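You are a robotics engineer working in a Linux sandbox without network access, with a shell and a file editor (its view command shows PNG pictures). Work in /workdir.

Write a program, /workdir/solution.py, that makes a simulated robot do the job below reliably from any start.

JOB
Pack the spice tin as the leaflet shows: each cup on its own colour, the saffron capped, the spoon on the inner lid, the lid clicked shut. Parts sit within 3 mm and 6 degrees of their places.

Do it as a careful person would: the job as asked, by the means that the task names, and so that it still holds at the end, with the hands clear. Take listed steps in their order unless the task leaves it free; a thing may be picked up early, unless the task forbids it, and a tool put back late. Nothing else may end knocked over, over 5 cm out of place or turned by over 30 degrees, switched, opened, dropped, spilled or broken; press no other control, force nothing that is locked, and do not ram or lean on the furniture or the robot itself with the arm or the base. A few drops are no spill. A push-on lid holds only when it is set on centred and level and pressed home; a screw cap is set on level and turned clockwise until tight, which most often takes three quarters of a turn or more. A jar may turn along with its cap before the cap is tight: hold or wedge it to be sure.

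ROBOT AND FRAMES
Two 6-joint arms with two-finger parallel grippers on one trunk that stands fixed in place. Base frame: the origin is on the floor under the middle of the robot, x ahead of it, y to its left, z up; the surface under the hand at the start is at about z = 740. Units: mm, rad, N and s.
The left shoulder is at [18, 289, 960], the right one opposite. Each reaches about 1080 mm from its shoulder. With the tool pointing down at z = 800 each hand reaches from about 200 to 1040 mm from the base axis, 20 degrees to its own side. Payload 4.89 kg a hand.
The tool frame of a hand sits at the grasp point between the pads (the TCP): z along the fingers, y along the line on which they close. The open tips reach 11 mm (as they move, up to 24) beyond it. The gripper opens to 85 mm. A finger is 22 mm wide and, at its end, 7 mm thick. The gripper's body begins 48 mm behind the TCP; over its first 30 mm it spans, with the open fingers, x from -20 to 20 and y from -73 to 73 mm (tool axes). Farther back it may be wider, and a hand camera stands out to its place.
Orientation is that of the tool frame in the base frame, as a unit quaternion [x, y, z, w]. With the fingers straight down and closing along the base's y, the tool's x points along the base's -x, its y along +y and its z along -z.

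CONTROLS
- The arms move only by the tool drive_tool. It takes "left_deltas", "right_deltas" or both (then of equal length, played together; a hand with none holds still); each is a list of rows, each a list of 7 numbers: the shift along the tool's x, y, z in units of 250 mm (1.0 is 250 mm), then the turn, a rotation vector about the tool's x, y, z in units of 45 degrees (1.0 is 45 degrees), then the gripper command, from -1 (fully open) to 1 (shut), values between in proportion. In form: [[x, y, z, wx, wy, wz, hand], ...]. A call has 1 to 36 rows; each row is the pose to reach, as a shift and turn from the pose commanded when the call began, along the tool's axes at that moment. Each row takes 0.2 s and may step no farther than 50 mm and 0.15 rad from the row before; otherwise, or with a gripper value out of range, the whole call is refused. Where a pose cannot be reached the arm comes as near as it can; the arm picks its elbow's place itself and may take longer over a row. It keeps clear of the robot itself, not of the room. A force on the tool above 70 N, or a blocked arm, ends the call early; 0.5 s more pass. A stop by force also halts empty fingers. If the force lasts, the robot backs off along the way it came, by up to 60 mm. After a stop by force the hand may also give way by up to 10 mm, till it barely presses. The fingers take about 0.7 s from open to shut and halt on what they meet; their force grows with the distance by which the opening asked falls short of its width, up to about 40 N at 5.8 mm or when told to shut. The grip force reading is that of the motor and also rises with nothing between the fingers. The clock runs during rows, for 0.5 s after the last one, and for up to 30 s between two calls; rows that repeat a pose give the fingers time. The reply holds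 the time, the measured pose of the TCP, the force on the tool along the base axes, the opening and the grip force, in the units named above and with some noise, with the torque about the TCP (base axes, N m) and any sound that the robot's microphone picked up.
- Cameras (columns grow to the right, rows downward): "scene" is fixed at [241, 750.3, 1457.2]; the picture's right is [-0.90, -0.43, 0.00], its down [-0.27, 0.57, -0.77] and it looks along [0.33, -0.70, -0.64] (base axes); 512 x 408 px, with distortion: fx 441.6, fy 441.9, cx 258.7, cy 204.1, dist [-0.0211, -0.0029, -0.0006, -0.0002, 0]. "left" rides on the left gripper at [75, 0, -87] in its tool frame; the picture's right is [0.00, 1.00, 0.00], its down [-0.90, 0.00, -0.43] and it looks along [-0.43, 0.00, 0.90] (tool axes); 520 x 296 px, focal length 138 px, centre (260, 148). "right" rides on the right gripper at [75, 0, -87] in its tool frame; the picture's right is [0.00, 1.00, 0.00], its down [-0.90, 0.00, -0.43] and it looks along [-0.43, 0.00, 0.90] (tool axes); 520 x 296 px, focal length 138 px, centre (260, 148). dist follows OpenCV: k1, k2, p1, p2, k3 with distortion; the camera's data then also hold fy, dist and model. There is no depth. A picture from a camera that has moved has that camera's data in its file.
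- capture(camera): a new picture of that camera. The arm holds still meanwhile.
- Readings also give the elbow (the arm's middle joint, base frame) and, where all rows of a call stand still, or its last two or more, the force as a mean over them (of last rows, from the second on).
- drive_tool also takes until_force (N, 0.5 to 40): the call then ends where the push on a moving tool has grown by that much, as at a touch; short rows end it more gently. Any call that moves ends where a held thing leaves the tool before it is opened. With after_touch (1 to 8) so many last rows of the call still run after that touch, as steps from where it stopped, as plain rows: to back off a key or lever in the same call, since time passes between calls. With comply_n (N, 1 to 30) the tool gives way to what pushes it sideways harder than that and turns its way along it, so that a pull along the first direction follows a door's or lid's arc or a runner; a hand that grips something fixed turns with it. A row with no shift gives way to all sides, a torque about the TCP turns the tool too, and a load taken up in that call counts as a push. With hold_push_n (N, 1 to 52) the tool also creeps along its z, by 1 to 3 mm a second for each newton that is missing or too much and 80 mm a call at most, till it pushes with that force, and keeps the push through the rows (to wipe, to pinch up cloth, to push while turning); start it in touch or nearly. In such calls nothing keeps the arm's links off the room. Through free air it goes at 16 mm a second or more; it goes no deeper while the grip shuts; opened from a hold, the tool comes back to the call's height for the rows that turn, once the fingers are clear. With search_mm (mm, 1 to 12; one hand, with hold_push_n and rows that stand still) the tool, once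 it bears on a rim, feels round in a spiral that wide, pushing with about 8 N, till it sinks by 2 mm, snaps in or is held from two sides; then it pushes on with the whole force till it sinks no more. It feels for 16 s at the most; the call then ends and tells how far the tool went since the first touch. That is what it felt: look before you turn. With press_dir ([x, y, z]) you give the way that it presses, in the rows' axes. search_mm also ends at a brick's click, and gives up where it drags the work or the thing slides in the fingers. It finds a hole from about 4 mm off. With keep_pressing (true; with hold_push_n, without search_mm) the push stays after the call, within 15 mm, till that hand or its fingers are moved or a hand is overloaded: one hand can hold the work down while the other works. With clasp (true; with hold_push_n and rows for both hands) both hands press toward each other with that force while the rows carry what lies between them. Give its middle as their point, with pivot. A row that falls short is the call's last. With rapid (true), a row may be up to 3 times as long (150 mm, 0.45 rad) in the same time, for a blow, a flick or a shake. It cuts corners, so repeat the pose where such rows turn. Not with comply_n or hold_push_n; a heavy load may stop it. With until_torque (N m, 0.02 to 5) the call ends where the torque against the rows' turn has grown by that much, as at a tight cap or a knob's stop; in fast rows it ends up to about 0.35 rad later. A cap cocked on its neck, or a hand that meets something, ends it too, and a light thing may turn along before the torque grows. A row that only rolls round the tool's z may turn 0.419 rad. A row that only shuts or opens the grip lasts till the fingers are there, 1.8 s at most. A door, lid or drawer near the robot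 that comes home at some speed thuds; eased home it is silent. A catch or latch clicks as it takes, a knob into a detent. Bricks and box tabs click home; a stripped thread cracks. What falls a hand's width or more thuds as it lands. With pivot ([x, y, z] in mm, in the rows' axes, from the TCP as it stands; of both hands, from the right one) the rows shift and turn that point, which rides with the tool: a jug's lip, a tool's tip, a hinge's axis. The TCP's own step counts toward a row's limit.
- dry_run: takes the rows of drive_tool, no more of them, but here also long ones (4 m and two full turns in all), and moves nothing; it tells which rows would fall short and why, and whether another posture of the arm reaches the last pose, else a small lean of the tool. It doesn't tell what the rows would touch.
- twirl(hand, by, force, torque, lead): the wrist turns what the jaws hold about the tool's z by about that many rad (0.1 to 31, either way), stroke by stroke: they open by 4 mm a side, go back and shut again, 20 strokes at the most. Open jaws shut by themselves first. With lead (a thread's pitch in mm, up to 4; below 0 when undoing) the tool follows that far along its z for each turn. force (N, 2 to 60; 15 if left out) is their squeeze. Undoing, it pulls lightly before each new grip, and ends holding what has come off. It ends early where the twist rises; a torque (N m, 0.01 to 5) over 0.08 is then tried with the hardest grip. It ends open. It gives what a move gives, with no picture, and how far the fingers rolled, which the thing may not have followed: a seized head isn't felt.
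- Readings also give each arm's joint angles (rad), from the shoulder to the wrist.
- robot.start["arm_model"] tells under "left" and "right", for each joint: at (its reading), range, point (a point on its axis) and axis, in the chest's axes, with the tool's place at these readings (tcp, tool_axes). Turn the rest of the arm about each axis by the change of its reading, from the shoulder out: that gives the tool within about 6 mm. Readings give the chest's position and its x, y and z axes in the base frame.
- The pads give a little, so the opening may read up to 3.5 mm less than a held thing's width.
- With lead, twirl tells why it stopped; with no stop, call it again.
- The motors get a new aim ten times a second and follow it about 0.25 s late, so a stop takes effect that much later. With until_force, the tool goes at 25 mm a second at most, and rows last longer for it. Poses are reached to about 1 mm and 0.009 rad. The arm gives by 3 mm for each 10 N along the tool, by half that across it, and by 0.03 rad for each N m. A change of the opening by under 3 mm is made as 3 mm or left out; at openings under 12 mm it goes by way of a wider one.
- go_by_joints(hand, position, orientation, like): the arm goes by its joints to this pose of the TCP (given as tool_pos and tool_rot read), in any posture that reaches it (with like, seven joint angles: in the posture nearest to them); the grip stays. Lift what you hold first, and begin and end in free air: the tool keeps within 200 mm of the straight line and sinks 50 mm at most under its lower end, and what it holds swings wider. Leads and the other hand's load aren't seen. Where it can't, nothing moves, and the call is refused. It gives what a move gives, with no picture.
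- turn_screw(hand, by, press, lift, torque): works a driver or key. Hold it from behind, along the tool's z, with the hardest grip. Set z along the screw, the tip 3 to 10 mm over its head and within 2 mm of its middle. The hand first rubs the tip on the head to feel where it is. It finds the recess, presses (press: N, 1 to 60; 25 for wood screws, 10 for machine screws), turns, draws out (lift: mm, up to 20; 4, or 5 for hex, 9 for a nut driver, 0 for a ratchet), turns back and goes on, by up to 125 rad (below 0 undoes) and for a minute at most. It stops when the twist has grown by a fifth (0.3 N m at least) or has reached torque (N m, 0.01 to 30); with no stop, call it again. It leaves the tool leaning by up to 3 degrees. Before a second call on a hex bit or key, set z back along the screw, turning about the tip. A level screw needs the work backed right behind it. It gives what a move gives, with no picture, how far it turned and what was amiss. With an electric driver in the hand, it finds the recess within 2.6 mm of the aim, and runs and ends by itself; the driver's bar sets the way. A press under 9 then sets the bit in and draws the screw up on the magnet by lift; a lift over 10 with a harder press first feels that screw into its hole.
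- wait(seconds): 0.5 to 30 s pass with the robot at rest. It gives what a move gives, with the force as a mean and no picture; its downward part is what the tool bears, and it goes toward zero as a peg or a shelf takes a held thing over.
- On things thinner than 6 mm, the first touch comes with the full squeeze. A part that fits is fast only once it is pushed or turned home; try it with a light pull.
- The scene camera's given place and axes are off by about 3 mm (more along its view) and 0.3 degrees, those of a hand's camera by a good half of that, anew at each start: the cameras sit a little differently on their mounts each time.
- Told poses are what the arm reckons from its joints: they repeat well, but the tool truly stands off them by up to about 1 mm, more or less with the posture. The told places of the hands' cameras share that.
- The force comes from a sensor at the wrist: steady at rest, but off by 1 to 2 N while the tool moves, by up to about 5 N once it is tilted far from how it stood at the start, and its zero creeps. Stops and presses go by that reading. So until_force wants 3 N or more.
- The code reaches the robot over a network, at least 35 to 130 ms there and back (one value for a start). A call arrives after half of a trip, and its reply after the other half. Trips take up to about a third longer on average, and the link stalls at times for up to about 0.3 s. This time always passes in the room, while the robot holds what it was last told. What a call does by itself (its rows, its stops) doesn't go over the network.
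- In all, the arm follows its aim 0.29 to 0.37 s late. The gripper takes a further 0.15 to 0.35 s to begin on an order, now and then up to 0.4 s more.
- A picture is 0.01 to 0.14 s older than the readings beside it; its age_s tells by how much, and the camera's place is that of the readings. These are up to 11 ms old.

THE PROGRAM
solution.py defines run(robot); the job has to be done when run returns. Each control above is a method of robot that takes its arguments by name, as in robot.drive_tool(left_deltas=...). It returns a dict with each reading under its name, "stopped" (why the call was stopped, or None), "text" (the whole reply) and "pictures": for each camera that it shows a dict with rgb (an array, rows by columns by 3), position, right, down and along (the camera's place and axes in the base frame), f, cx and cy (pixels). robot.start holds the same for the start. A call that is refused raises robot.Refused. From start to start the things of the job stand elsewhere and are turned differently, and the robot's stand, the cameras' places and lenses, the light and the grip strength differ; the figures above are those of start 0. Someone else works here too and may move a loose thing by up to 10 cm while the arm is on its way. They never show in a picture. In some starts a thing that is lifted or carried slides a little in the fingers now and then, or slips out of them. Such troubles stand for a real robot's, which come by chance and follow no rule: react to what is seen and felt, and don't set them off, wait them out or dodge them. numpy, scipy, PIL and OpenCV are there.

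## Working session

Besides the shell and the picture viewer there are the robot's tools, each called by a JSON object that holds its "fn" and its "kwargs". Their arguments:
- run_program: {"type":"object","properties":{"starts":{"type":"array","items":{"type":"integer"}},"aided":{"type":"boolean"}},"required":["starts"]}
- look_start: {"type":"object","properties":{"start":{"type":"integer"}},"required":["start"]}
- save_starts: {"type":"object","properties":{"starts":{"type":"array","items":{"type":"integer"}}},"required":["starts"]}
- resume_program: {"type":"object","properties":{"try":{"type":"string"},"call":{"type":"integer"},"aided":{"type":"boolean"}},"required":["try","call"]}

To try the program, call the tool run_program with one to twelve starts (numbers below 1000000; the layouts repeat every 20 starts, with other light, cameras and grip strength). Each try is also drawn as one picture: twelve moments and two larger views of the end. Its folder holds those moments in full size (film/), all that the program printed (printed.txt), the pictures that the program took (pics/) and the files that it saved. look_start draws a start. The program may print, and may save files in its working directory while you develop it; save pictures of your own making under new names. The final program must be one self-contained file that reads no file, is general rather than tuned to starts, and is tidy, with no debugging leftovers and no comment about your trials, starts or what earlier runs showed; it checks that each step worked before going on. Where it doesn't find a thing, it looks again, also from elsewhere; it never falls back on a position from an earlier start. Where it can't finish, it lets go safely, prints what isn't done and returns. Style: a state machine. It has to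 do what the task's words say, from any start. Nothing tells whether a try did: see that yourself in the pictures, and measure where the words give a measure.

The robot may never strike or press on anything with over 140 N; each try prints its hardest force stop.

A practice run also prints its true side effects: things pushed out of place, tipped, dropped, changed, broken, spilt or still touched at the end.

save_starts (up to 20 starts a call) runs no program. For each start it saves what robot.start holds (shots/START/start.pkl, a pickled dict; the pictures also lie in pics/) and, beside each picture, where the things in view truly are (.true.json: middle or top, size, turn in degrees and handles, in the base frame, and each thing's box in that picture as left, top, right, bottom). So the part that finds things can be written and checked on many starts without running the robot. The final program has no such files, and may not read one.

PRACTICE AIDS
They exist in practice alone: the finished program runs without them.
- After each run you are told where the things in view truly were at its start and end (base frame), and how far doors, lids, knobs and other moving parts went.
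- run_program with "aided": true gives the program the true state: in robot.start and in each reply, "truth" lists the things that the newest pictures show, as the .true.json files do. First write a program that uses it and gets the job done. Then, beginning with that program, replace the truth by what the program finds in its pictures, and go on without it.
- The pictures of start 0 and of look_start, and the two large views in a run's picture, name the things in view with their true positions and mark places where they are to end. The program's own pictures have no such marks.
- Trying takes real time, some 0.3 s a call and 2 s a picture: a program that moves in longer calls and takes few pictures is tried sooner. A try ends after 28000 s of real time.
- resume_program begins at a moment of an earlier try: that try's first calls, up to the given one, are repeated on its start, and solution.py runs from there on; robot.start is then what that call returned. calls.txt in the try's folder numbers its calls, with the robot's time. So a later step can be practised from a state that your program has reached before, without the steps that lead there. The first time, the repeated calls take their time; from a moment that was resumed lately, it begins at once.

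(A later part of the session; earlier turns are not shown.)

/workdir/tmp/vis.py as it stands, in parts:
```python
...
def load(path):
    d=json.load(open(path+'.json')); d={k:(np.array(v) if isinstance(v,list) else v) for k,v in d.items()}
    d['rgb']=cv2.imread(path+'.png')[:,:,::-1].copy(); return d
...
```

```bash
cd /workdir; sed -e "s/'size': \[[^]]*\], //g" -e "s/the force on the tool changed by as much as was asked; the commanded pose now lies on the row's line, as far along as the tool got/TOUCH/" runs/004_start4/printed.txt | grep -v ^None | cut -c1-330
```

```text
saffron grip t 11.9 [327.8  95.2 786.2] [0.2 0.  0.1] [-0.02, -0.01, 0.02] gap 48.0 38.2 []
saffron down t 20.5 [540.2  59.5 795.5] [0.2 0.4 0.7] [-0.05, -0.02, 0.02] gap 48.0 38.3 ["stopped in row 11 (left hand): TOUCH"]
saffron open t 21.8 [540.2  59.5 795.5] [0.1 0.2 0.2] [-0.02, -0.01, 0.02] gap 54.0 0.2 []
{'name': 'saffron cup', 'centre': [540.0, 60.0, 774.0], 'yaw': -32.0, 'tilt': 0, 'foot_top_z': [754.0, 794.0]} {'name': 'spice tin', 'centre': [540.0, 60.0, 779.0], 'yaw': -90.0, 'tilt': 0, 'foot_top_z': [750.0, 808.0]}
cap touch t 45.4 [539.6  60.7 800.4] [0.1 0.1 1.4] [0.0, 0.01, 0.01] gap 52.8 37.5 ["stopped in row 25 (right hand): TOUCH"]
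cap push 5 t 47.4 [539.7  60.7 800.2] [0.9 0.2 4.5] [-0.01, -0.03, 0.01] gap 52.8 37.1 []
{'name': 'small cup lid', 'centre': [541.0, 61.0, 792.0], 'yaw': 129.0, 'tilt': 0, 'foot_top_z': [785.0, 798.0]}
cap push 8 t 49.3 [539.5  60.9 800.1] [ 0.4 -0.4  8.7] [-0.01, -0.01, 0.01] gap 52.8 37.3 []
{'name': 'small cup lid', 'centre': [541.0, 61.0, 791.0], 'yaw': 129.0, 'tilt': 0, 'foot_top_z': [785.0, 798.0]}
cap push 12 t 51.3 [539.7  60.6 798.8] [ 0.4 -0.7 10.5] [-0.1, 0.04, -0.01] gap 52.8 38.0 ['heard: snap']
{'name': 'small cup lid', 'centre': [541.0, 61.0, 790.0], 'yaw': 129.0, 'tilt': 0, 'foot_top_z': [784.0, 797.0]}
cap push 16 t 53.2 [539.8  60.8 798.7] [-0.8 -1.3 15.4] [-0.1, 0.05, -0.01] gap 52.8 37.6 []
{'name': 'small cup lid', 'centre': [541.0, 61.0, 790.0], 'yaw': 129.0, 'tilt': 0, 'foot_top_z': [784.0, 797.0]}
cap push 20 t 55.2 [540.   60.7 798.7] [-1.9  0.1 20. ] [-0.17, 0.15, 0.0] gap 52.8 38.0 []
{'name': 'small cup lid', 'centre': [541.0, 61.0, 790.0], 'yaw': 129.0, 'tilt': 0, 'foot_top_z': [784.0, 797.0]}
cap push 25 t 57.1 [540.2  60.9 798.4] [-3.5 -3.2 23.8] [-0.13, -0.02, -0.01] gap 52.8 37.5 []
{'name': 'small cup lid', 'centre': [541.0, 61.0, 790.0], 'yaw': 129.0, 'tilt': 0, 'foot_top_z': [784.0, 797.0]}
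{'name': 'small cup lid', 'centre': [541.0, 61.0, 790.0], 'yaw': 129.0, 'tilt': 0, 'foot_top_z': [784.0, 797.0]} {'name': 'saffron cup', 'centre': [541.0, 61.0, 774.0], 'yaw': -32.0, 'tilt': 0, 'foot_top_z': [754.0, 794.0]}
cinnamon grip t 70.9 [ 477.7 -230.   792.5] [ 0.3 -0.3  0.7] [0.05, 0.02, 0.01] gap 47.5 38.7 []
cinnamon down t 79.8 [571.8 115.  796.7] [0.8 0.1 0.9] [0.06, 0.04, 0.02] gap 47.5 38.6 ["stopped in row 11 (right hand): TOUCH"]
cinnamon open t 81.1 [571.8 115.  796.7] [ 0.2 -0.4  1. ] [0.05, 0.01, 0.02] gap 53.2 0.0 []
{'name': 'cinnamon cup', 'centre': [571.0, 114.0, 774.0], 'yaw': 104.0, 'tilt': 0, 'foot_top_z': [754.0, 794.0]} {'name': 'spice tin', 'centre': [540.0, 60.0, 779.0], 'yaw': -90.0, 'tilt': 0, 'foot_top_z': [750.0, 808.0]}
cardamom grip t 92.6 [357.1 372.9 790.2] [-0.3 -0.3  0.6] [0.03, -0.01, 0.0] gap 48.0 37.8 []
cardamom down t 102.2 [601.   59.2 791.8] [0.2 0.  0.7] [-0.02, 0.0, 0.01] gap 47.5 38.4 ["stopped in row 13 (left hand): TOUCH"]
cardamom open t 104.0 [601.   59.2 791.8] [0.1 0.2 0. ] [-0.05, 0.03, 0.01] gap 53.5 0.0 []
{'name': 'cardamom cup', 'centre': [603.0, 60.0, 774.0], 'yaw': -150.0, 'tilt': 0, 'foot_top_z': [754.0, 794.0]} {'name': 'spice tin', 'centre': [540.0, 60.0, 779.0], 'yaw': -90.0, 'tilt': 0, 'foot_top_z': [750.0, 808.0]}
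pepper grip t 116.4 [354.   15.4 789.9] [0.5 0.  0.9] [0.0, 0.07, 0.01] gap 48.0 38.5 []
pepper down t 125.6 [572.3   4.8 793.9] [ 0.2 -0.1  1.6] [0.02, 0.02, 0.02] gap 48.0 39.0 ["stopped in row 12 (right hand): TOUCH"]
pepper open t 126.9 [572.3   4.8 793.9] [ 0.2 -0.1  0.9] [0.02, 0.03, 0.02] gap 53.5 0.0 []
{'name': 'pepper cup', 'centre': [572.0, 5.0, 774.0], 'yaw': -166.0, 'tilt': 0, 'foot_top_z': [754.0, 794.0]} {'name': 'spice tin', 'centre': [540.0, 60.0, 779.0], 'yaw': -90.0, 'tilt': 0, 'foot_top_z': [750.0, 808.0]}
ginger grip t 137.4 [401.  462.5 792.1] [0.  0.1 0. ] [-0.03, -0.01, 0.01] gap 48.0 38.5 []
ginger down t 147.4 [508.3   4.5 796.1] [0.  0.2 1.4] [0.01, 0.02, 0.03] gap 48.0 38.7 ["stopped in row 12 (left hand): TOUCH"]
ginger open t 149.3 [508.3   4.5 796.1] [0.3 0.3 0.5] [-0.05, 0.01, 0.03] gap 53.5 0.0 []
{'name': 'ginger cup', 'centre': [508.0, 5.0, 774.0], 'yaw': -82.0, 'tilt': 0, 'foot_top_z': [754.0, 794.0]} {'name': 'spice tin', 'centre': [540.0, 60.0, 779.0], 'yaw': -90.0, 'tilt': 0, 'foot_top_z': [750.0, 808.0]}
turmeric grip t 160.4 [ 380.1 -194.7  791.1] [0.1 0.1 0.7] [-0.03, -0.01, 0.0] gap 47.5 39.0 []
turmeric down t 169.0 [477.4  59.7 795.1] [0.  0.  1.1] [-0.01, 0.02, 0.01] gap 47.5 38.3 ["stopped in row 11 (right hand): TOUCH"]
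turmeric open t 171.1 [477.4  59.7 795.1] [0.2 0.  1. ] [0.0, 0.03, 0.0] gap 53.5 0.0 []
{'name': 'turmeric cup', 'centre': [477.0, 60.0, 774.0], 'yaw': -24.0, 'tilt': 0, 'foot_top_z': [754.0, 794.0]} {'name': 'spice tin', 'centre': [540.0, 60.0, 779.0], 'yaw': -90.0, 'tilt': 0, 'foot_top_z': [750.0, 808.0]}
sugar grip t 183.1 [670.  180.1 792.5] [0.2 0.6 0.4] [-0.08, 0.0, 0.01] gap 47.5 38.3 []
sugar down t 192.0 [508.5 114.4 796.7] [0.1 0.2 0.9] [-0.07, -0.03, 0.02] gap 47.5 38.6 ["stopped in row 11 (left hand): TOUCH"]
sugar open t 193.3 [508.4 114.4 796.7] [0.  0.4 0.5] [-0.09, -0.01, 0.01] gap 53.5 0.1 []
{'name': 'sugar cup', 'centre': [508.0, 115.0, 774.0], 'yaw': -142.0, 'tilt': 0, 'foot_top_z': [754.0, 794.0]} {'name': 'spice tin', 'centre': [540.0, 60.0, 779.0], 'yaw': -90.0, 'tilt': 0, 'foot_top_z': [750.0, 808.0]}
inner grip t 203.7 [ 631.4 -275.9  777.5] [0.4 0.2 1. ] [-0.14, -0.04, -0.01] gap 40.8 38.4 []
inner touch t 213.4 [540.6  60.  828.1] [0.1 0.3 0.6] [0.03, -0.07, 0.0] gap 40.4 38.0 ["stopped in row 20 (right hand): TOUCH"]
{'name': 'flat inner lid', 'centre': [540.0, 60.0, 808.0], 'yaw': 97.0, 'tilt': 0, 'foot_top_z': [800.0, 817.0]}
spoon grip t 221.9 [356.  -43.2 782.6] [0.2 0.1 0.7] [-0.01, 0.02, 0.01] gap 10.0 39.0 []
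spoon touch t 232.9 [540.2  22.1 826.9] [0.3 0.  1.6] [-0.01, 0.03, 0.01] gap 0.0 29.3 ["stopped in row 29 (right hand): TOUCH"]
{'name': 'spice spoon', 'centre': [359.0, -38.0, 760.0], 'yaw': 178.0, 'tilt': 0, 'foot_top_z': [750.0, 769.0]}
lid grip t 244.0 [594.6 410.6 812.9] [-0.2  0.5  1.4] [0.15, 0.03, 0.04] gap 29.5 38.5 []
lid touch t 253.4 [539.1  58.9 871.1] [ 0.3  0.5 -1.4] [-0.03, 0.04, 0.01] gap 29.5 39.0 ["stopped in row 4 (left hand): TOUCH"]
lid push 6 t 255.3 [539.2  58.6 870.9] [-1.   0.2  5.3] [0.12, 0.07, 0.04] gap 29.5 38.6 []
{'name': 'spice tin lid', 'centre': [538.0, 59.0, 837.0], 'yaw': 35.0, 'tilt': 0, 'foot_top_z': [807.0, 866.0]}
lid push 10 t 257.3 [539.2  58.5 870.6] [-1.3 -0.1  7.2] [0.18, 0.09, 0.02] gap 29.5 39.0 []
{'name': 'spice tin lid', 'centre': [538.0, 59.0, 837.0], 'yaw': 35.0, 'tilt': 0, 'foot_top_z': [807.0, 867.0]}
lid push 15 t 259.2 [539.6  58.3 865.9] [ 0.1 -2.1  5.4] [0.15, 0.06, 0.02] gap 29.5 38.5 []
{'name': 'spice tin lid', 'centre': [538.0, 60.0, 833.0], 'yaw': 35.0, 'tilt': 5, 'foot_top_z': [792.0, 874.0]}
lid push 20 t 261.2 [539.4  57.7 859.7] [-5.3  1.  13.2] [-0.32, 0.1, 0.1] gap 29.5 39.3 []
{'name': 'spice tin lid', 'centre': [538.0, 61.0, 828.0], 'yaw': 35.0, 'tilt': 9, 'foot_top_z': [776.0, 880.0]}
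lid push 25 t 263.1 [539.1  57.6 858.3] [-6.1 -1.6 24.3] [0.13, 0.16, 0.04] gap 29.5 39.1 []
{'name': 'spice tin lid', 'centre': [537.0, 61.0, 828.0], 'yaw': 35.0, 'tilt': 9, 'foot_top_z': [775.0, 880.0]}
lid push 30 t 265.1 [539.2  57.5 858.1] [-6.7 -1.5 27.3] [0.23, 0.18, 0.11] gap 29.5 38.7 []
{'name': 'spice tin lid', 'centre': [538.0, 61.0, 828.0], 'yaw': 35.0, 'tilt': 9, 'foot_top_z': [775.0, 880.0]}
lid push 40 t 267.0 [539.4  57.5 857.9] [-6.6  0.3 38.1] [0.36, 0.25, 0.13] gap 29.5 38.3 []
{'name': 'spice tin lid', 'centre': [538.0, 61.0, 828.0], 'yaw': 35.0, 'tilt': 9, 'foot_top_z': [775.0, 880.0]}
{'name': 'spice tin lid', 'centre': [538.0, 61.0, 828.0], 'yaw': 35.0, 'tilt': 10, 'foot_top_z': [775.0, 881.0]}
```

View /workdir/runs/004_start4/film.png

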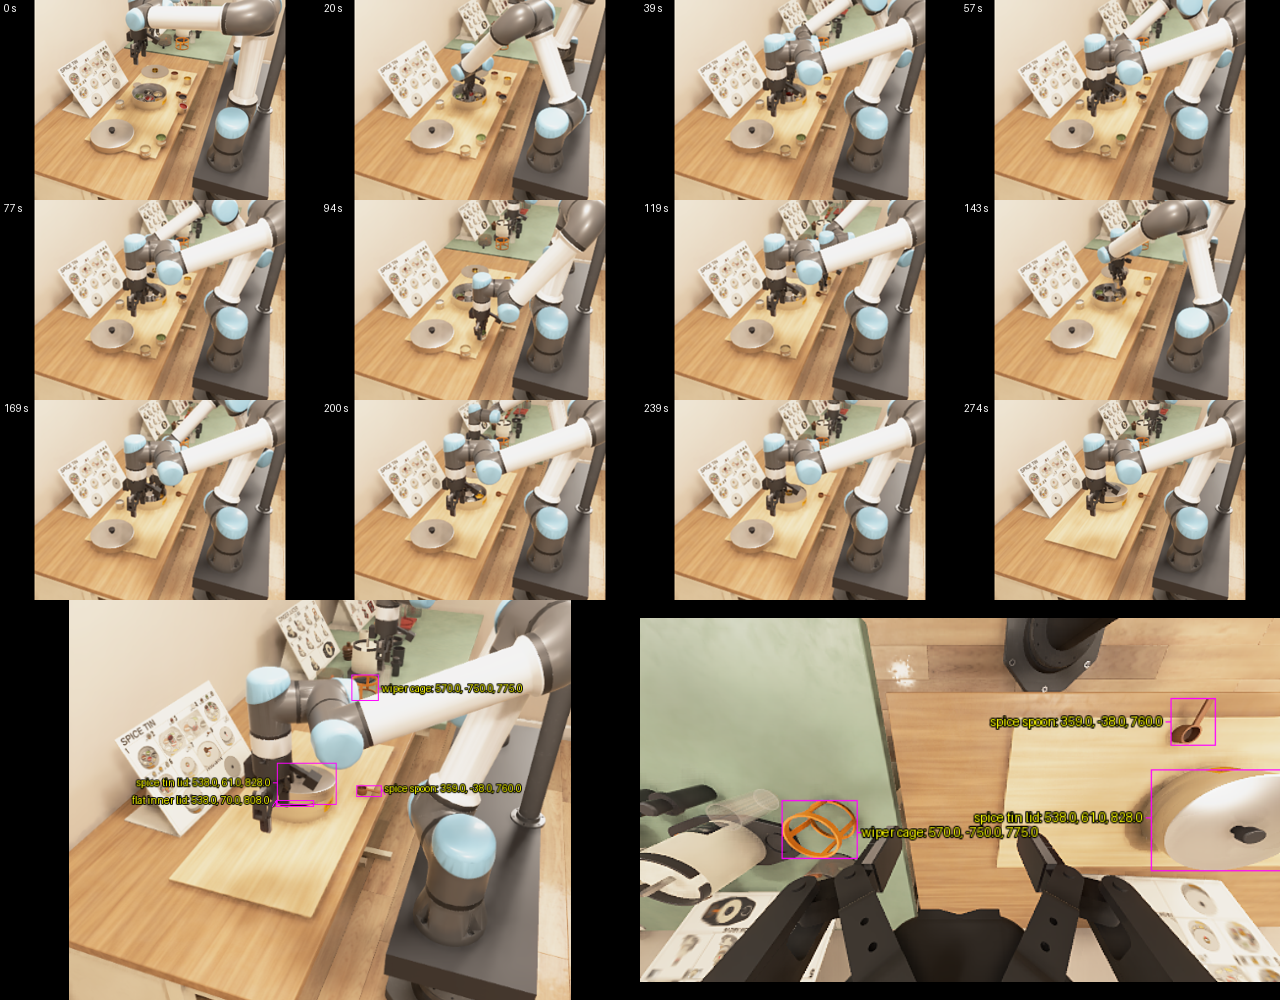

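```bash
cd /workdir; grep -n -B3 -A8 "22[0-9]\.[0-9] s" runs/004_start4/calls.txt | sed -n 1,22p; python3 - <<'E'
import cv2,glob,numpy as np
fs=sorted(glob.glob('runs/004_start4/pics/*.png'))[3:]
print([f[-13:-4] for f in fs])
def g(n): return cv2.resize(cv2.imread(n)[30:270,140:380],None,fx=2,fy=2,interpolation=cv2.INTER_CUBIC)
ims=[g(fs[i]) for i in (1,2,5,-15,-10,-8,-7,-2)]
cv2.imwrite('tmp/b.png',np.vstack([np.hstack(ims[i:i+4]) for i in range(0,len(ims),4)]))
E
```

```text
146-146 218.0 s drive_tool
147-147 219.1 s drive_tool
148-148 219.2 s capture
149:149 220.3 s drive_tool
150:150 221.9 s drive_tool
151:151 222.0 s capture
152:152 223.3 s drive_tool
153:153 224.8 s drive_tool
154:154 224.8 s capture
155:155 226.6 s drive_tool
156:156 226.6 s capture
157-157 232.9 s drive_tool
158-158 234.5 s drive_tool
159-159 235.7 s drive_tool
160-160 235.7 s capture
161-161 239.1 s drive_tool
162-162 240.9 s drive_tool
163-163 242.4 s drive_tool
164-164 244.0 s drive_tool
['/006_left', '/013_left', '/015_left', '/020_left', '030_right', '032_right', '045_right', '050_right', '057_right', '060_right', '065_right', '/070_left', '/077_left', '/080_left', '/085_left', '090_right', '097_right', '099_right', '104_right', '/109_left', '/116_left', '/118_left', '/123_left', '127_right', '134_right', '136_right', '141_right', '/146_left', '/152_left', '/155_left', '/159_left', '167_right', '169_right', '174_right', '177_right', '180_right', '184_right', '186_right', '190_right', '/198_left', '/200_left', '/214_left']
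```

View /workdir/tmp/b.png

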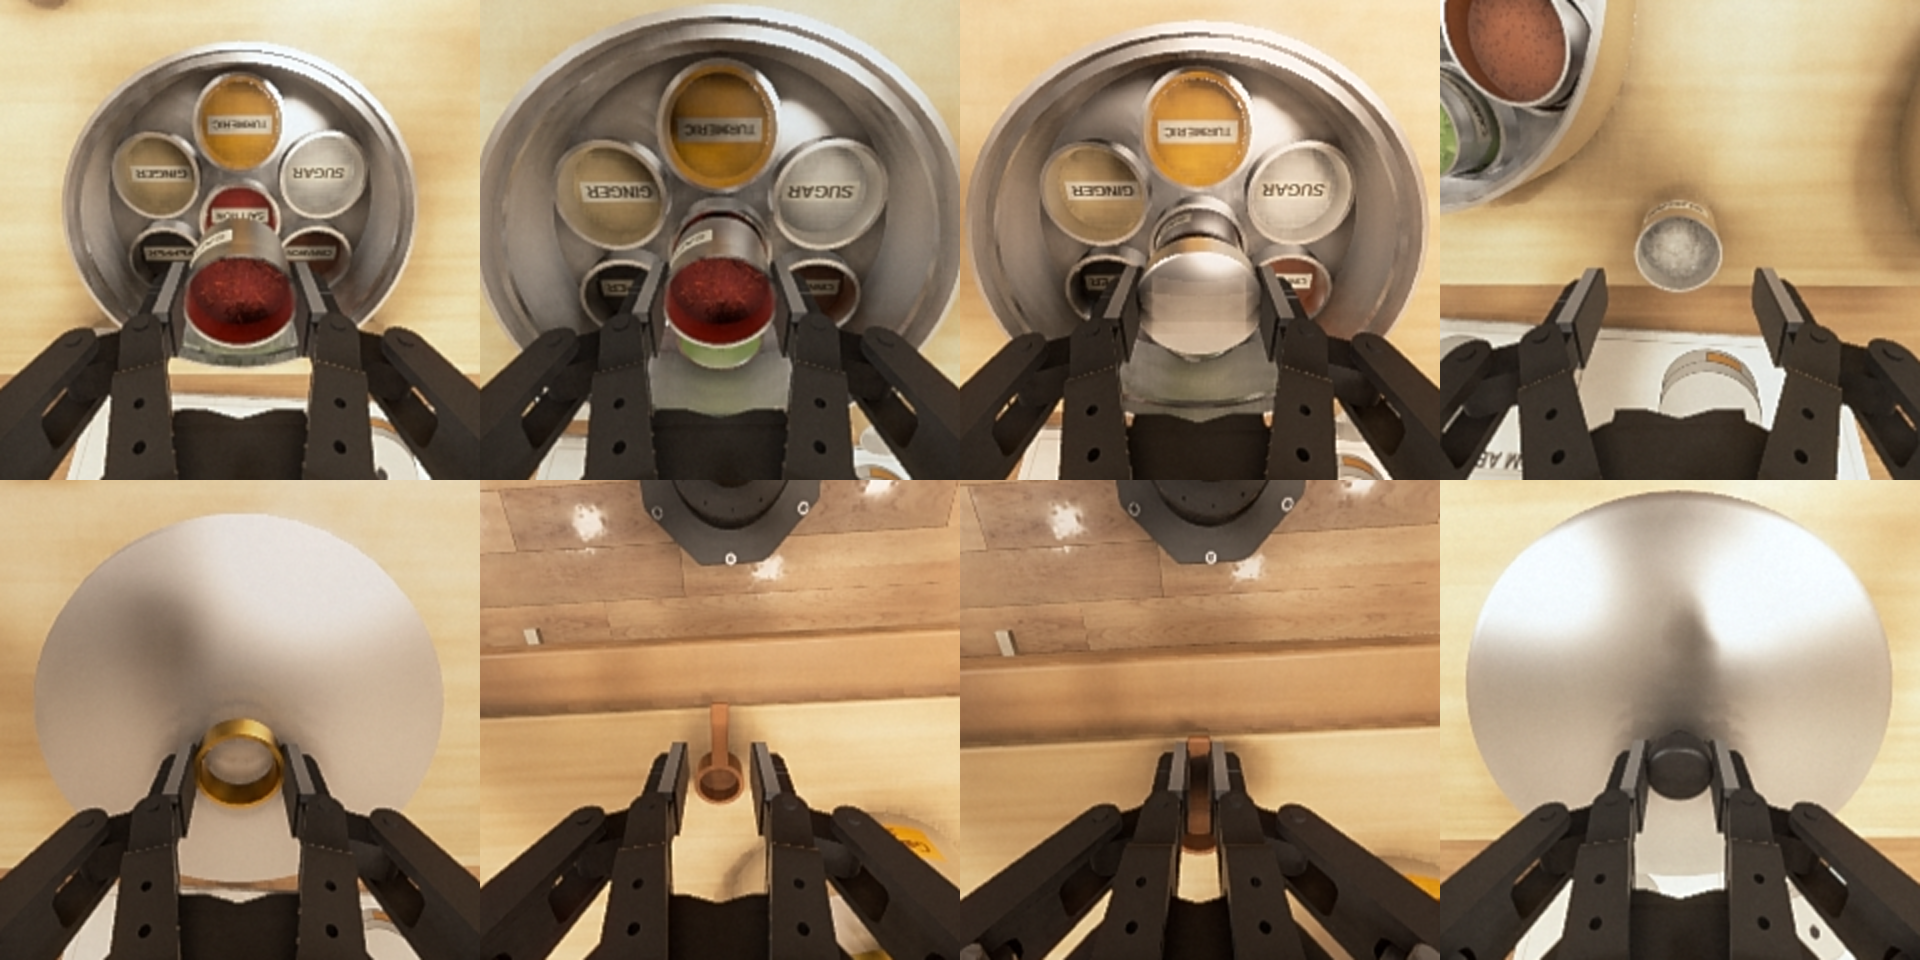

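```bash
cd /workdir; python3 - <<'E'
import pickle,numpy as np
for s in range(20):
    d=pickle.load(open(f'shots/{s}/start.pkl','rb'))
    print(s,d['left_tool_pos'],d['right_tool_pos'],d['left_tool_rot'],d['pictures']['left']['f'],d['pictures']['right']['f'], np.round(d['left_joint angles'],1)[[4,5,6]])
E
cat > tmp/hand0.py <<'E'
import numpy as np, cv2, pickle
from scipy.spatial.transform import Rotation as Rot
DOWN=np.diag([-1.,1,-1])
def Rz(a): return Rot.from_euler('z',a,degrees=True).as_matrix()
def G(gap): return float(np.clip(1-2*gap/85,-1,1))
class Hand:
    def __init__(s,robot,name):
        s.robot=robot; s.name=name; s.g=-1.0; s.read(robot.start); s.yaw=0.; s.side=1 if name=='left' else -1
    def read(s,r):
        s.r=r; n=s.name
        s.p=np.array(r[n+'_tool_pos'],float); s.R=Rot.from_quat(r[n+'_tool_rot']).as_matrix()
        s.f=np.array(r[n+'_ft_force'],float); s.gap=r[n+'_finger_gap']
    def heading(s,p):
        d=np.array(p[:2])-[60,420*s.side]
        return np.degrees(np.arctan2(d[1],d[0])+s.side*np.arcsin(133/np.hypot(*d)))
    def move(s,p,yaw=None,g=None,step=45,hold=1,**kw):
        yaw=s.yaw if yaw is None else yaw; p=np.array(p,float)
        if abs(yaw-s.yaw)>150:
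            s.move((p+s.p)/2,(yaw+s.yaw)/2,g,step,0)
        R=Rz(yaw)@DOWN
        d=s.R.T@(p-s.p); w=Rot.from_matrix(s.R.T@R).as_rotvec()
        n=max(1,int(np.ceil(max(np.linalg.norm(d)/step,np.linalg.norm(w)/0.14))))
        s.g=s.g if g is None else g
        rows=[[float(v) for v in list(d*k/n/250)+list(w*k/n/(np.pi/4))+[s.g]] for k in range(1,n+1)]
        r=s.robot.drive_tool(**{s.name+'_deltas':rows+[rows[-1]]*hold},**kw)
        s.read(r); s.yaw=yaw
        s.err=np.round(s.p-p,1); s.aerr=np.round(np.degrees(Rot.from_matrix(s.R@R.T).as_rotvec()),2)
        if r['stopped'] or 'heard' in r['text']: print('!!',r['stopped'],[l for l in r['text'].split('\n') if 'heard' in l])
        return r
E
cat tmp/hand0.py > solution.py; cat >> solution.py <<'E'
def run(robot):
    rng=np.random.default_rng(int(robot.start['left_tool_pos'][0]*10))
    H={n:Hand(robot,n) for n in ('left','right')}
    T={t['name']:t for t in robot.start['truth']}
    log=[]
    def shot(A,tag):
        r=robot.capture(camera=A.name)
        for t in r['truth']:
            if t['name'] in T and np.linalg.norm(np.array(t['centre'])-T[t['name']]['centre'])>3: print('MOVED',t['name'],T[t['name']]['centre'],t['centre'],'at',tag,A.p)
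            T[t['name']]=t
        log.append(dict(tag=tag,hand=A.name,pic=r['pictures'][A.name],truth=dict(T),p=A.p,R=A.R,gap=A.gap))
    def park(A): A.move([400,480*A.side,980],0)
    for A in H.values(): park(A)
    tin=np.array(T['spice tin']['centre'])
    for A in H.values():
        for dx,dy in [(-115,330),(95,330),(95,110),(-115,110)]:
            A.move([tin[0]+dx,tin[1]+dy*A.side,900],0); shot(A,'survey')
        h=A.heading(tin)
        for yaw,z in [(-120,850),(0,850),(120,850),(40,900)]:
            A.move([tin[0],tin[1],z],h+yaw); shot(A,'spice tin')
            print('err',A.err,A.aerr)
        if A.name=='left':
            for k in range(3):
                A.move([tin[0],tin[1],900]); print('  again',A.err,A.aerr)
            A.read(robot.wait(seconds=1)); print('  wait',A.p-[tin[0],tin[1],900])
        names=[n for n in T if (' cup' in n or 'lid' in n or 'spoon' in n) and ('left' if T[n]['centre'][1]>0 else 'right')==A.name]
        sg=1
        for n in sorted(names,key=lambda n:abs(T[n]['centre'][1])):
            c=np.array(T[n]['centre'])+rng.normal(0,3,3)
            z=max(T[n]['foot_top_z'][1]+45,835)
            h=A.heading(c)
            for yaw in (-110*sg,0,110*sg):
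                A.move([c[0],c[1],z],h+yaw); shot(A,n)
            sg=-sg
        A.move(A.p+[0,0,60]); park(A)
    pickle.dump(log,open('log.pkl','wb'))
E
```

```text
0 [548.0, 121.8, 1072.9] [501.9, -249.3, 1084.3] [0.001, 1.0, 0.001, 0.001] 138.3 138.3 [1.7 1.6 0.3]
1 [684.8, 250.7, 1034.5] [549.2, -229.7, 1082.2] [0.0, 1.0, 0.0, 0.0] 138.3 138.3 [1.8 1.6 0.1]
2 [560.8, 266.5, 1040.1] [574.8, -169.4, 1093.9] [0.0, 1.0, 0.0, 0.0] 138.3 138.3 [1.8 1.6 0. ]
3 [560.7, 226.2, 1029.3] [589.2, -249.9, 1009.9] [0.0, 1.0, 0.0, 0.0] 138.3 138.3 [1.9 1.6 0.1]
4 [521.7, 204.7, 1090.3] [641.0, -313.2, 1011.1] [0.0, 1.0, 0.0, 0.0] 138.3 138.3 [1.7 1.6 0.2]
5 [544.5, 133.1, 1078.0] [673.1, -407.4, 1055.5] [0.0, 1.0, 0.001, -0.001] 138.3 138.3 [1.7 1.6 0.3]
6 [554.1, 332.2, 1009.7] [553.4, -87.1, 1077.8] [0.0, 1.0, -0.001, -0.001] 138.3 138.3 [ 1.9  1.6 -0.1]
7 [642.5, 282.3, 1076.8] [615.8, -331.1, 1088.8] [0.0, 1.0, 0.0, 0.0] 138.3 138.3 [1.7 1.6 0. ]
8 [558.9, 42.9, 1071.4] [522.8, -508.6, 999.0] [-0.001, 1.0, 0.0, 0.0] 138.3 138.3 [1.7 1.6 0.4]
9 [512.7, 476.9, 1018.0] [559.1, -38.8, 1012.4] [0.0, 1.0, 0.0, 0.0] 138.3 138.3 [ 1.9  1.6 -0.4]
10 [557.6, 55.8, 1075.4] [582.8, -446.4, 1028.2] [0.0, 1.0, 0.0, 0.0] 138.3 138.3 [1.7 1.6 0.4]
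11 [519.3, 212.4, 1097.3] [544.1, -243.2, 1072.9] [-0.002, 1.0, 0.0, 0.0] 138.3 138.3 [1.7 1.6 0.2]
12 [563.9, 221.9, 1098.0] [575.3, -228.4, 1079.0] [0.0, 1.0, 0.0, 0.0] 138.3 138.3 [1.7 1.6 0.1]
13 [541.7, 297.4, 1084.4] [538.0, -158.7, 1054.9] [0.0, 1.0, 0.0, 0.0] 138.3 138.3 [ 1.7  1.6 -0. ]
14 [556.7, 68.4, 1058.0] [584.1, -522.1, 1008.8] [-0.001, 1.0, 0.0, 0.0] 138.3 138.3 [1.8 1.6 0.4]
15 [641.3, 384.9, 1041.8] [549.8, -110.2, 1049.8] [-0.001, 1.0, 0.0, 0.0] 138.3 138.3 [ 1.8  1.6 -0.2]
16 [570.2, 299.1, 1070.9] [631.3, -150.8, 1054.3] [0.0, 1.0, 0.0, 0.0] 138.3 138.3 [ 1.8  1.6 -0. ]
17 [686.4, 387.8, 1016.8] [555.4, -80.0, 1027.1] [0.0, 1.0, 0.0, 0.0] 138.3 138.3 [ 1.8  1.6 -0.2]
18 [673.4, 214.8, 1049.4] [716.3, -325.6, 996.6] [0.0, 1.0, 0.0, 0.0] 138.3 138.3 [1.7 1.6 0.1]
19 [605.2, 382.7, 1084.3] [547.8, -118.8, 1080.7] [-0.001, 1.0, 0.001, 0.0] 138.3 138.3 [ 1.7  1.6 -0.2]
```

{"fn": "run_program", "kwargs": {"starts": [20,31], "aided": true}}

```text
start 20: the program ran to its end; ended at 176 s after 109 calls; force stops 0; side effects: none; picture: runs/005_start20/film.png
truly, at the start (base frame, mm): turmeric cup middle [482.0, -313.0, 766.0], turned -79.0 degrees; ginger cup middle [535.0, 274.0, 770.0], turned -98.0 degrees; pepper cup middle [519.0, -396.0, 770.0], turned 22.0 degrees; cardamom cup middle [560.0, 355.0, 770.0], turned -89.0 degrees; cinnamon cup middle [639.0, -415.0, 766.0], turned 12.0 degrees; sugar cup middle [835.0, 158.0, 770.0], turned 69.0 degrees; saffron cup middle [486.0, 383.0, 766.0], turned -1.0 degrees; flat inner lid middle [745.0, -265.0, 758.0], turned -90.0 degrees; spice spoon middle [527.0, -56.0, 760.0], turned 31.0 degrees; small cup lid middle [511.0, 28.0, 756.0], turned -109.0 degrees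; spice tin lid middle [741.0, 349.0, 779.0], turned -67.0 degrees; spice tin middle [690.0, 10.0, 779.0], turned -90.0 degrees; spice board middle [685.0, 10.0, 745.0], turned -90.0 degrees
truly, at the end (base frame, mm): turmeric cup middle [482.0, -313.0, 766.0], turned -79.0 degrees; ginger cup middle [535.0, 274.0, 770.0], turned -98.0 degrees; pepper cup middle [519.0, -396.0, 770.0], turned 22.0 degrees; cardamom cup middle [560.0, 355.0, 770.0], turned -89.0 degrees; cinnamon cup middle [639.0, -415.0, 766.0], turned 12.0 degrees; sugar cup middle [835.0, 158.0, 770.0], turned 69.0 degrees; saffron cup middle [486.0, 383.0, 766.0], turned -1.0 degrees; flat inner lid middle [745.0, -265.0, 758.0], turned -90.0 degrees; spice spoon middle [527.0, -56.0, 760.0], turned 31.0 degrees; small cup lid middle [511.0, 28.0, 756.0], turned -109.0 degrees; spice tin lid middle [741.0, 349.0, 779.0], turned -67.0 degrees
err [-0.3 -0.1  0.7] [-0.22  0.29 -0.19]
err [ 0.  -0.2 -0.4] [-0.09 -0.45 -0.21]
err [ 0.2  0.  -0.1] [-0.01  0.16  0.24]
err [0.2 0.  0.4] [ 0.15 -0.21 -0.11]
  again [0.3 0.  0.5] [-0.05  0.34 -0.11]
  again [-0.7 -0.2 -0.8] [ 0.15 -0.21  0.36]
  again [0.3 0.1 0.2] [-0.05  0.34 -0.11]
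  wait [0.3 0.2 0.1]
err [-0.3  1.1 -0.1] [0.09 0.24 0.3 ]
err [-0.2  0.2 -0.3] [ 0.14 -0.09 -0.26]
err [ 0.2 -0.3  0.6] [-0.33  0.11  0.34]
err [-0.1  0.2 -0.4] [ 0.16 -0.04 -0.26]

start 31: the program ran to its end; ended at 180 s after 111 calls; force stops 0; side effects: none; picture: runs/005_start31/film.png
truly, at the start (base frame, mm): turmeric cup middle [446.0, -129.0, 770.0], turned -162.0 degrees; ginger cup middle [405.0, 327.0, 770.0], turned 172.0 degrees; pepper cup middle [405.0, -303.0, 770.0], turned -76.0 degrees; cardamom cup middle [599.0, 113.0, 770.0], turned -79.0 degrees; cinnamon cup middle [496.0, -253.0, 770.0], turned -4.0 degrees; sugar cup middle [720.0, 80.0, 770.0], turned -83.0 degrees; saffron cup middle [454.0, 193.0, 770.0], turned -129.0 degrees; flat inner lid middle [569.0, -410.0, 758.0], turned 106.0 degrees; spice spoon middle [388.0, 3.0, 750.0], turned 84.0 degrees; small cup lid middle [720.0, -160.0, 756.0], turned 90.0 degrees; spice tin lid middle [667.0, 272.0, 779.0], turned 1.0 degrees; spice tin middle [590.0, -40.0, 779.0], turned -90.0 degrees; spice board middle [585.0, -40.0, 745.0], turned -90.0 degrees; spice tin leaflet middle [917.0, 22.0, 873.0], turned -99.0 degrees
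truly, at the end (base frame, mm): turmeric cup middle [446.0, -129.0, 770.0], turned -162.0 degrees; ginger cup middle [405.0, 327.0, 770.0], turned 172.0 degrees; pepper cup middle [405.0, -303.0, 770.0], turned -76.0 degrees; cardamom cup middle [599.0, 113.0, 770.0], turned -79.0 degrees; cinnamon cup middle [496.0, -253.0, 770.0], turned -4.0 degrees; sugar cup middle [720.0, 80.0, 770.0], turned -83.0 degrees; saffron cup middle [454.0, 193.0, 770.0], turned -129.0 degrees; flat inner lid middle [569.0, -410.0, 758.0], turned 106.0 degrees; spice spoon middle [388.0, 3.0, 750.0], turned 84.0 degrees; small cup lid middle [720.0, -160.0, 756.0], turned 90.0 degrees; spice tin lid middle [667.0, 272.0, 779.0], turned 1.0 degrees
err [ 1.3  0.4 -0.9] [0.11 0.03 0.16]
err [-0.3 -0.5  0.6] [-0.42 -0.24  0.23]
err [-0.2  0.1 -0.4] [ 0.16 -0.   -0.13]
err [0.  0.4 0.2] [ 0.22  0.13 -0.21]
  again [ 0.6 -0.5  0.3] [ 0.22  0.13 -0.1 ]
  again [-0.1  0.5 -0.7] [-0.34 -0.03  0.47]
  again [0.  0.3 0.4] [-0.33 -0.14 -0.1 ]
  wait [0.  0.3 0.3]
err [-0.5 -0.4  0.3] [-0.4   0.1  -0.03]
err [ 0.3 -0.1 -0.4] [ 0.32 -0.4   0.03]
err [ 0.2  0.  -0.4] [-0.07  0.14 -0.13]
err [-0.1  0.2  0.6] [ 0.12 -0.19  0.3 ]
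```

```bash
cd /workdir; ls runs; cat runs/005*/printed.txt
```

```text
002_start4
003_start4
004_start4
005_start20
005_start31
err [-0.3 -0.1  0.7] [-0.22  0.29 -0.19]
err [ 0.  -0.2 -0.4] [-0.09 -0.45 -0.21]
err [ 0.2  0.  -0.1] [-0.01  0.16  0.24]
err [0.2 0.  0.4] [ 0.15 -0.21 -0.11]
  again [0.3 0.  0.5] [-0.05  0.34 -0.11]
  again [-0.7 -0.2 -0.8] [ 0.15 -0.21  0.36]
  again [0.3 0.1 0.2] [-0.05  0.34 -0.11]
  wait [0.3 0.2 0.1]
err [-0.3  1.1 -0.1] [0.09 0.24 0.3 ]
err [-0.2  0.2 -0.3] [ 0.14 -0.09 -0.26]
err [ 0.2 -0.3  0.6] [-0.33  0.11  0.34]
err [-0.1  0.2 -0.4] [ 0.16 -0.04 -0.26]
err [ 1.3  0.4 -0.9] [0.11 0.03 0.16]
err [-0.3 -0.5  0.6] [-0.42 -0.24  0.23]
err [-0.2  0.1 -0.4] [ 0.16 -0.   -0.13]
err [0.  0.4 0.2] [ 0.22  0.13 -0.21]
  again [ 0.6 -0.5  0.3] [ 0.22  0.13 -0.1 ]
  again [-0.1  0.5 -0.7] [-0.34 -0.03  0.47]
  again [0.  0.3 0.4] [-0.33 -0.14 -0.1 ]
  wait [0.  0.3 0.3]
err [-0.5 -0.4  0.3] [-0.4   0.1  -0.03]
err [ 0.3 -0.1 -0.4] [ 0.32 -0.4   0.03]
err [ 0.2  0.  -0.4] [-0.07  0.14 -0.13]
err [-0.1  0.2  0.6] [ 0.12 -0.19  0.3 ]
```

```bash
cd /workdir; python3 - <<'E'
import pickle,cv2,numpy as np
L=pickle.load(open('runs/005_start20/log.pkl','rb'))
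S=[l['pic']['rgb'][:220,:,::-1] for l in L if l['tag']=='survey']
top=np.vstack([np.hstack([S[4],S[7],S[3],S[0]]),np.hstack([S[5],S[6],S[2],S[1]])])
L2=pickle.load(open('runs/005_start31/log.pkl','rb'))
def crop(l): return cv2.resize(l['pic']['rgb'][105:191,217:303,::-1],(231,231),interpolation=cv2.INTER_CUBIC)
a=[crop(l) for l in L if l['tag'] in('turmeric cup','ginger cup','small cup lid')]
b=[crop(l) for l in L2 if l['tag'] in('spice spoon','sugar cup','cinnamon cup')]
bot=np.vstack([np.hstack(a),np.hstack(b)])
cv2.imwrite('tmp/a.png',np.vstack([top[:,:2079],bot]))
E
```

```text
(no output)
```

View /workdir/tmp/a.png

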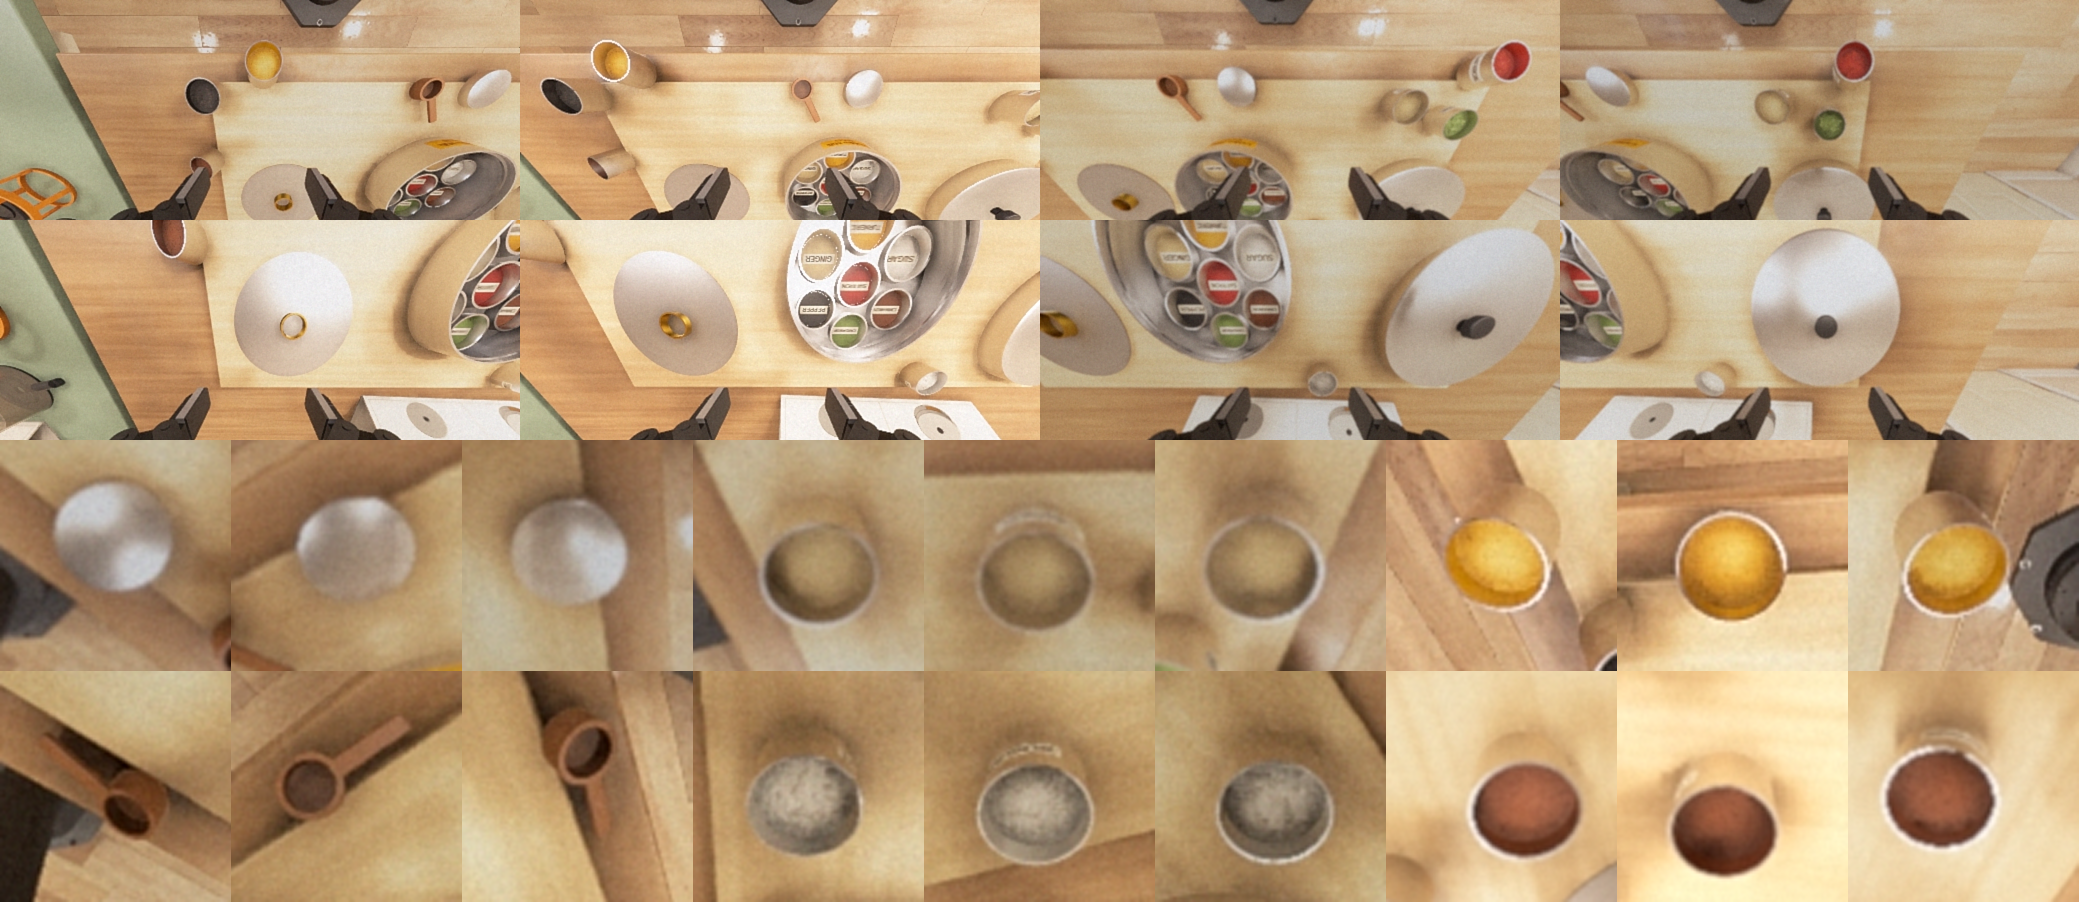

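```bash
cd /workdir; sed -i 's/\[(-115,330),(95,330),(95,110),(-115,110)\]/[(-85,370),(55,370),(55,125),(-85,125)]/; s/tin\[1\]+dy\*A.side,900\],0)/tin[1]+dy*A.side,920],0)/' solution.py; python3 - <<'E'
s=open('/workdir/solution.py').read()
s=s.replace("            print('err',A.err,A.aerr)\n","")
i=s.index("        if A.name=='left':"); j=s.index("        names=")
s=s[:i]+s[j:]
open('/workdir/solution.py','w').write(s)
E
cp solution.py tmp/collect.py
```

```text
(no output)
```

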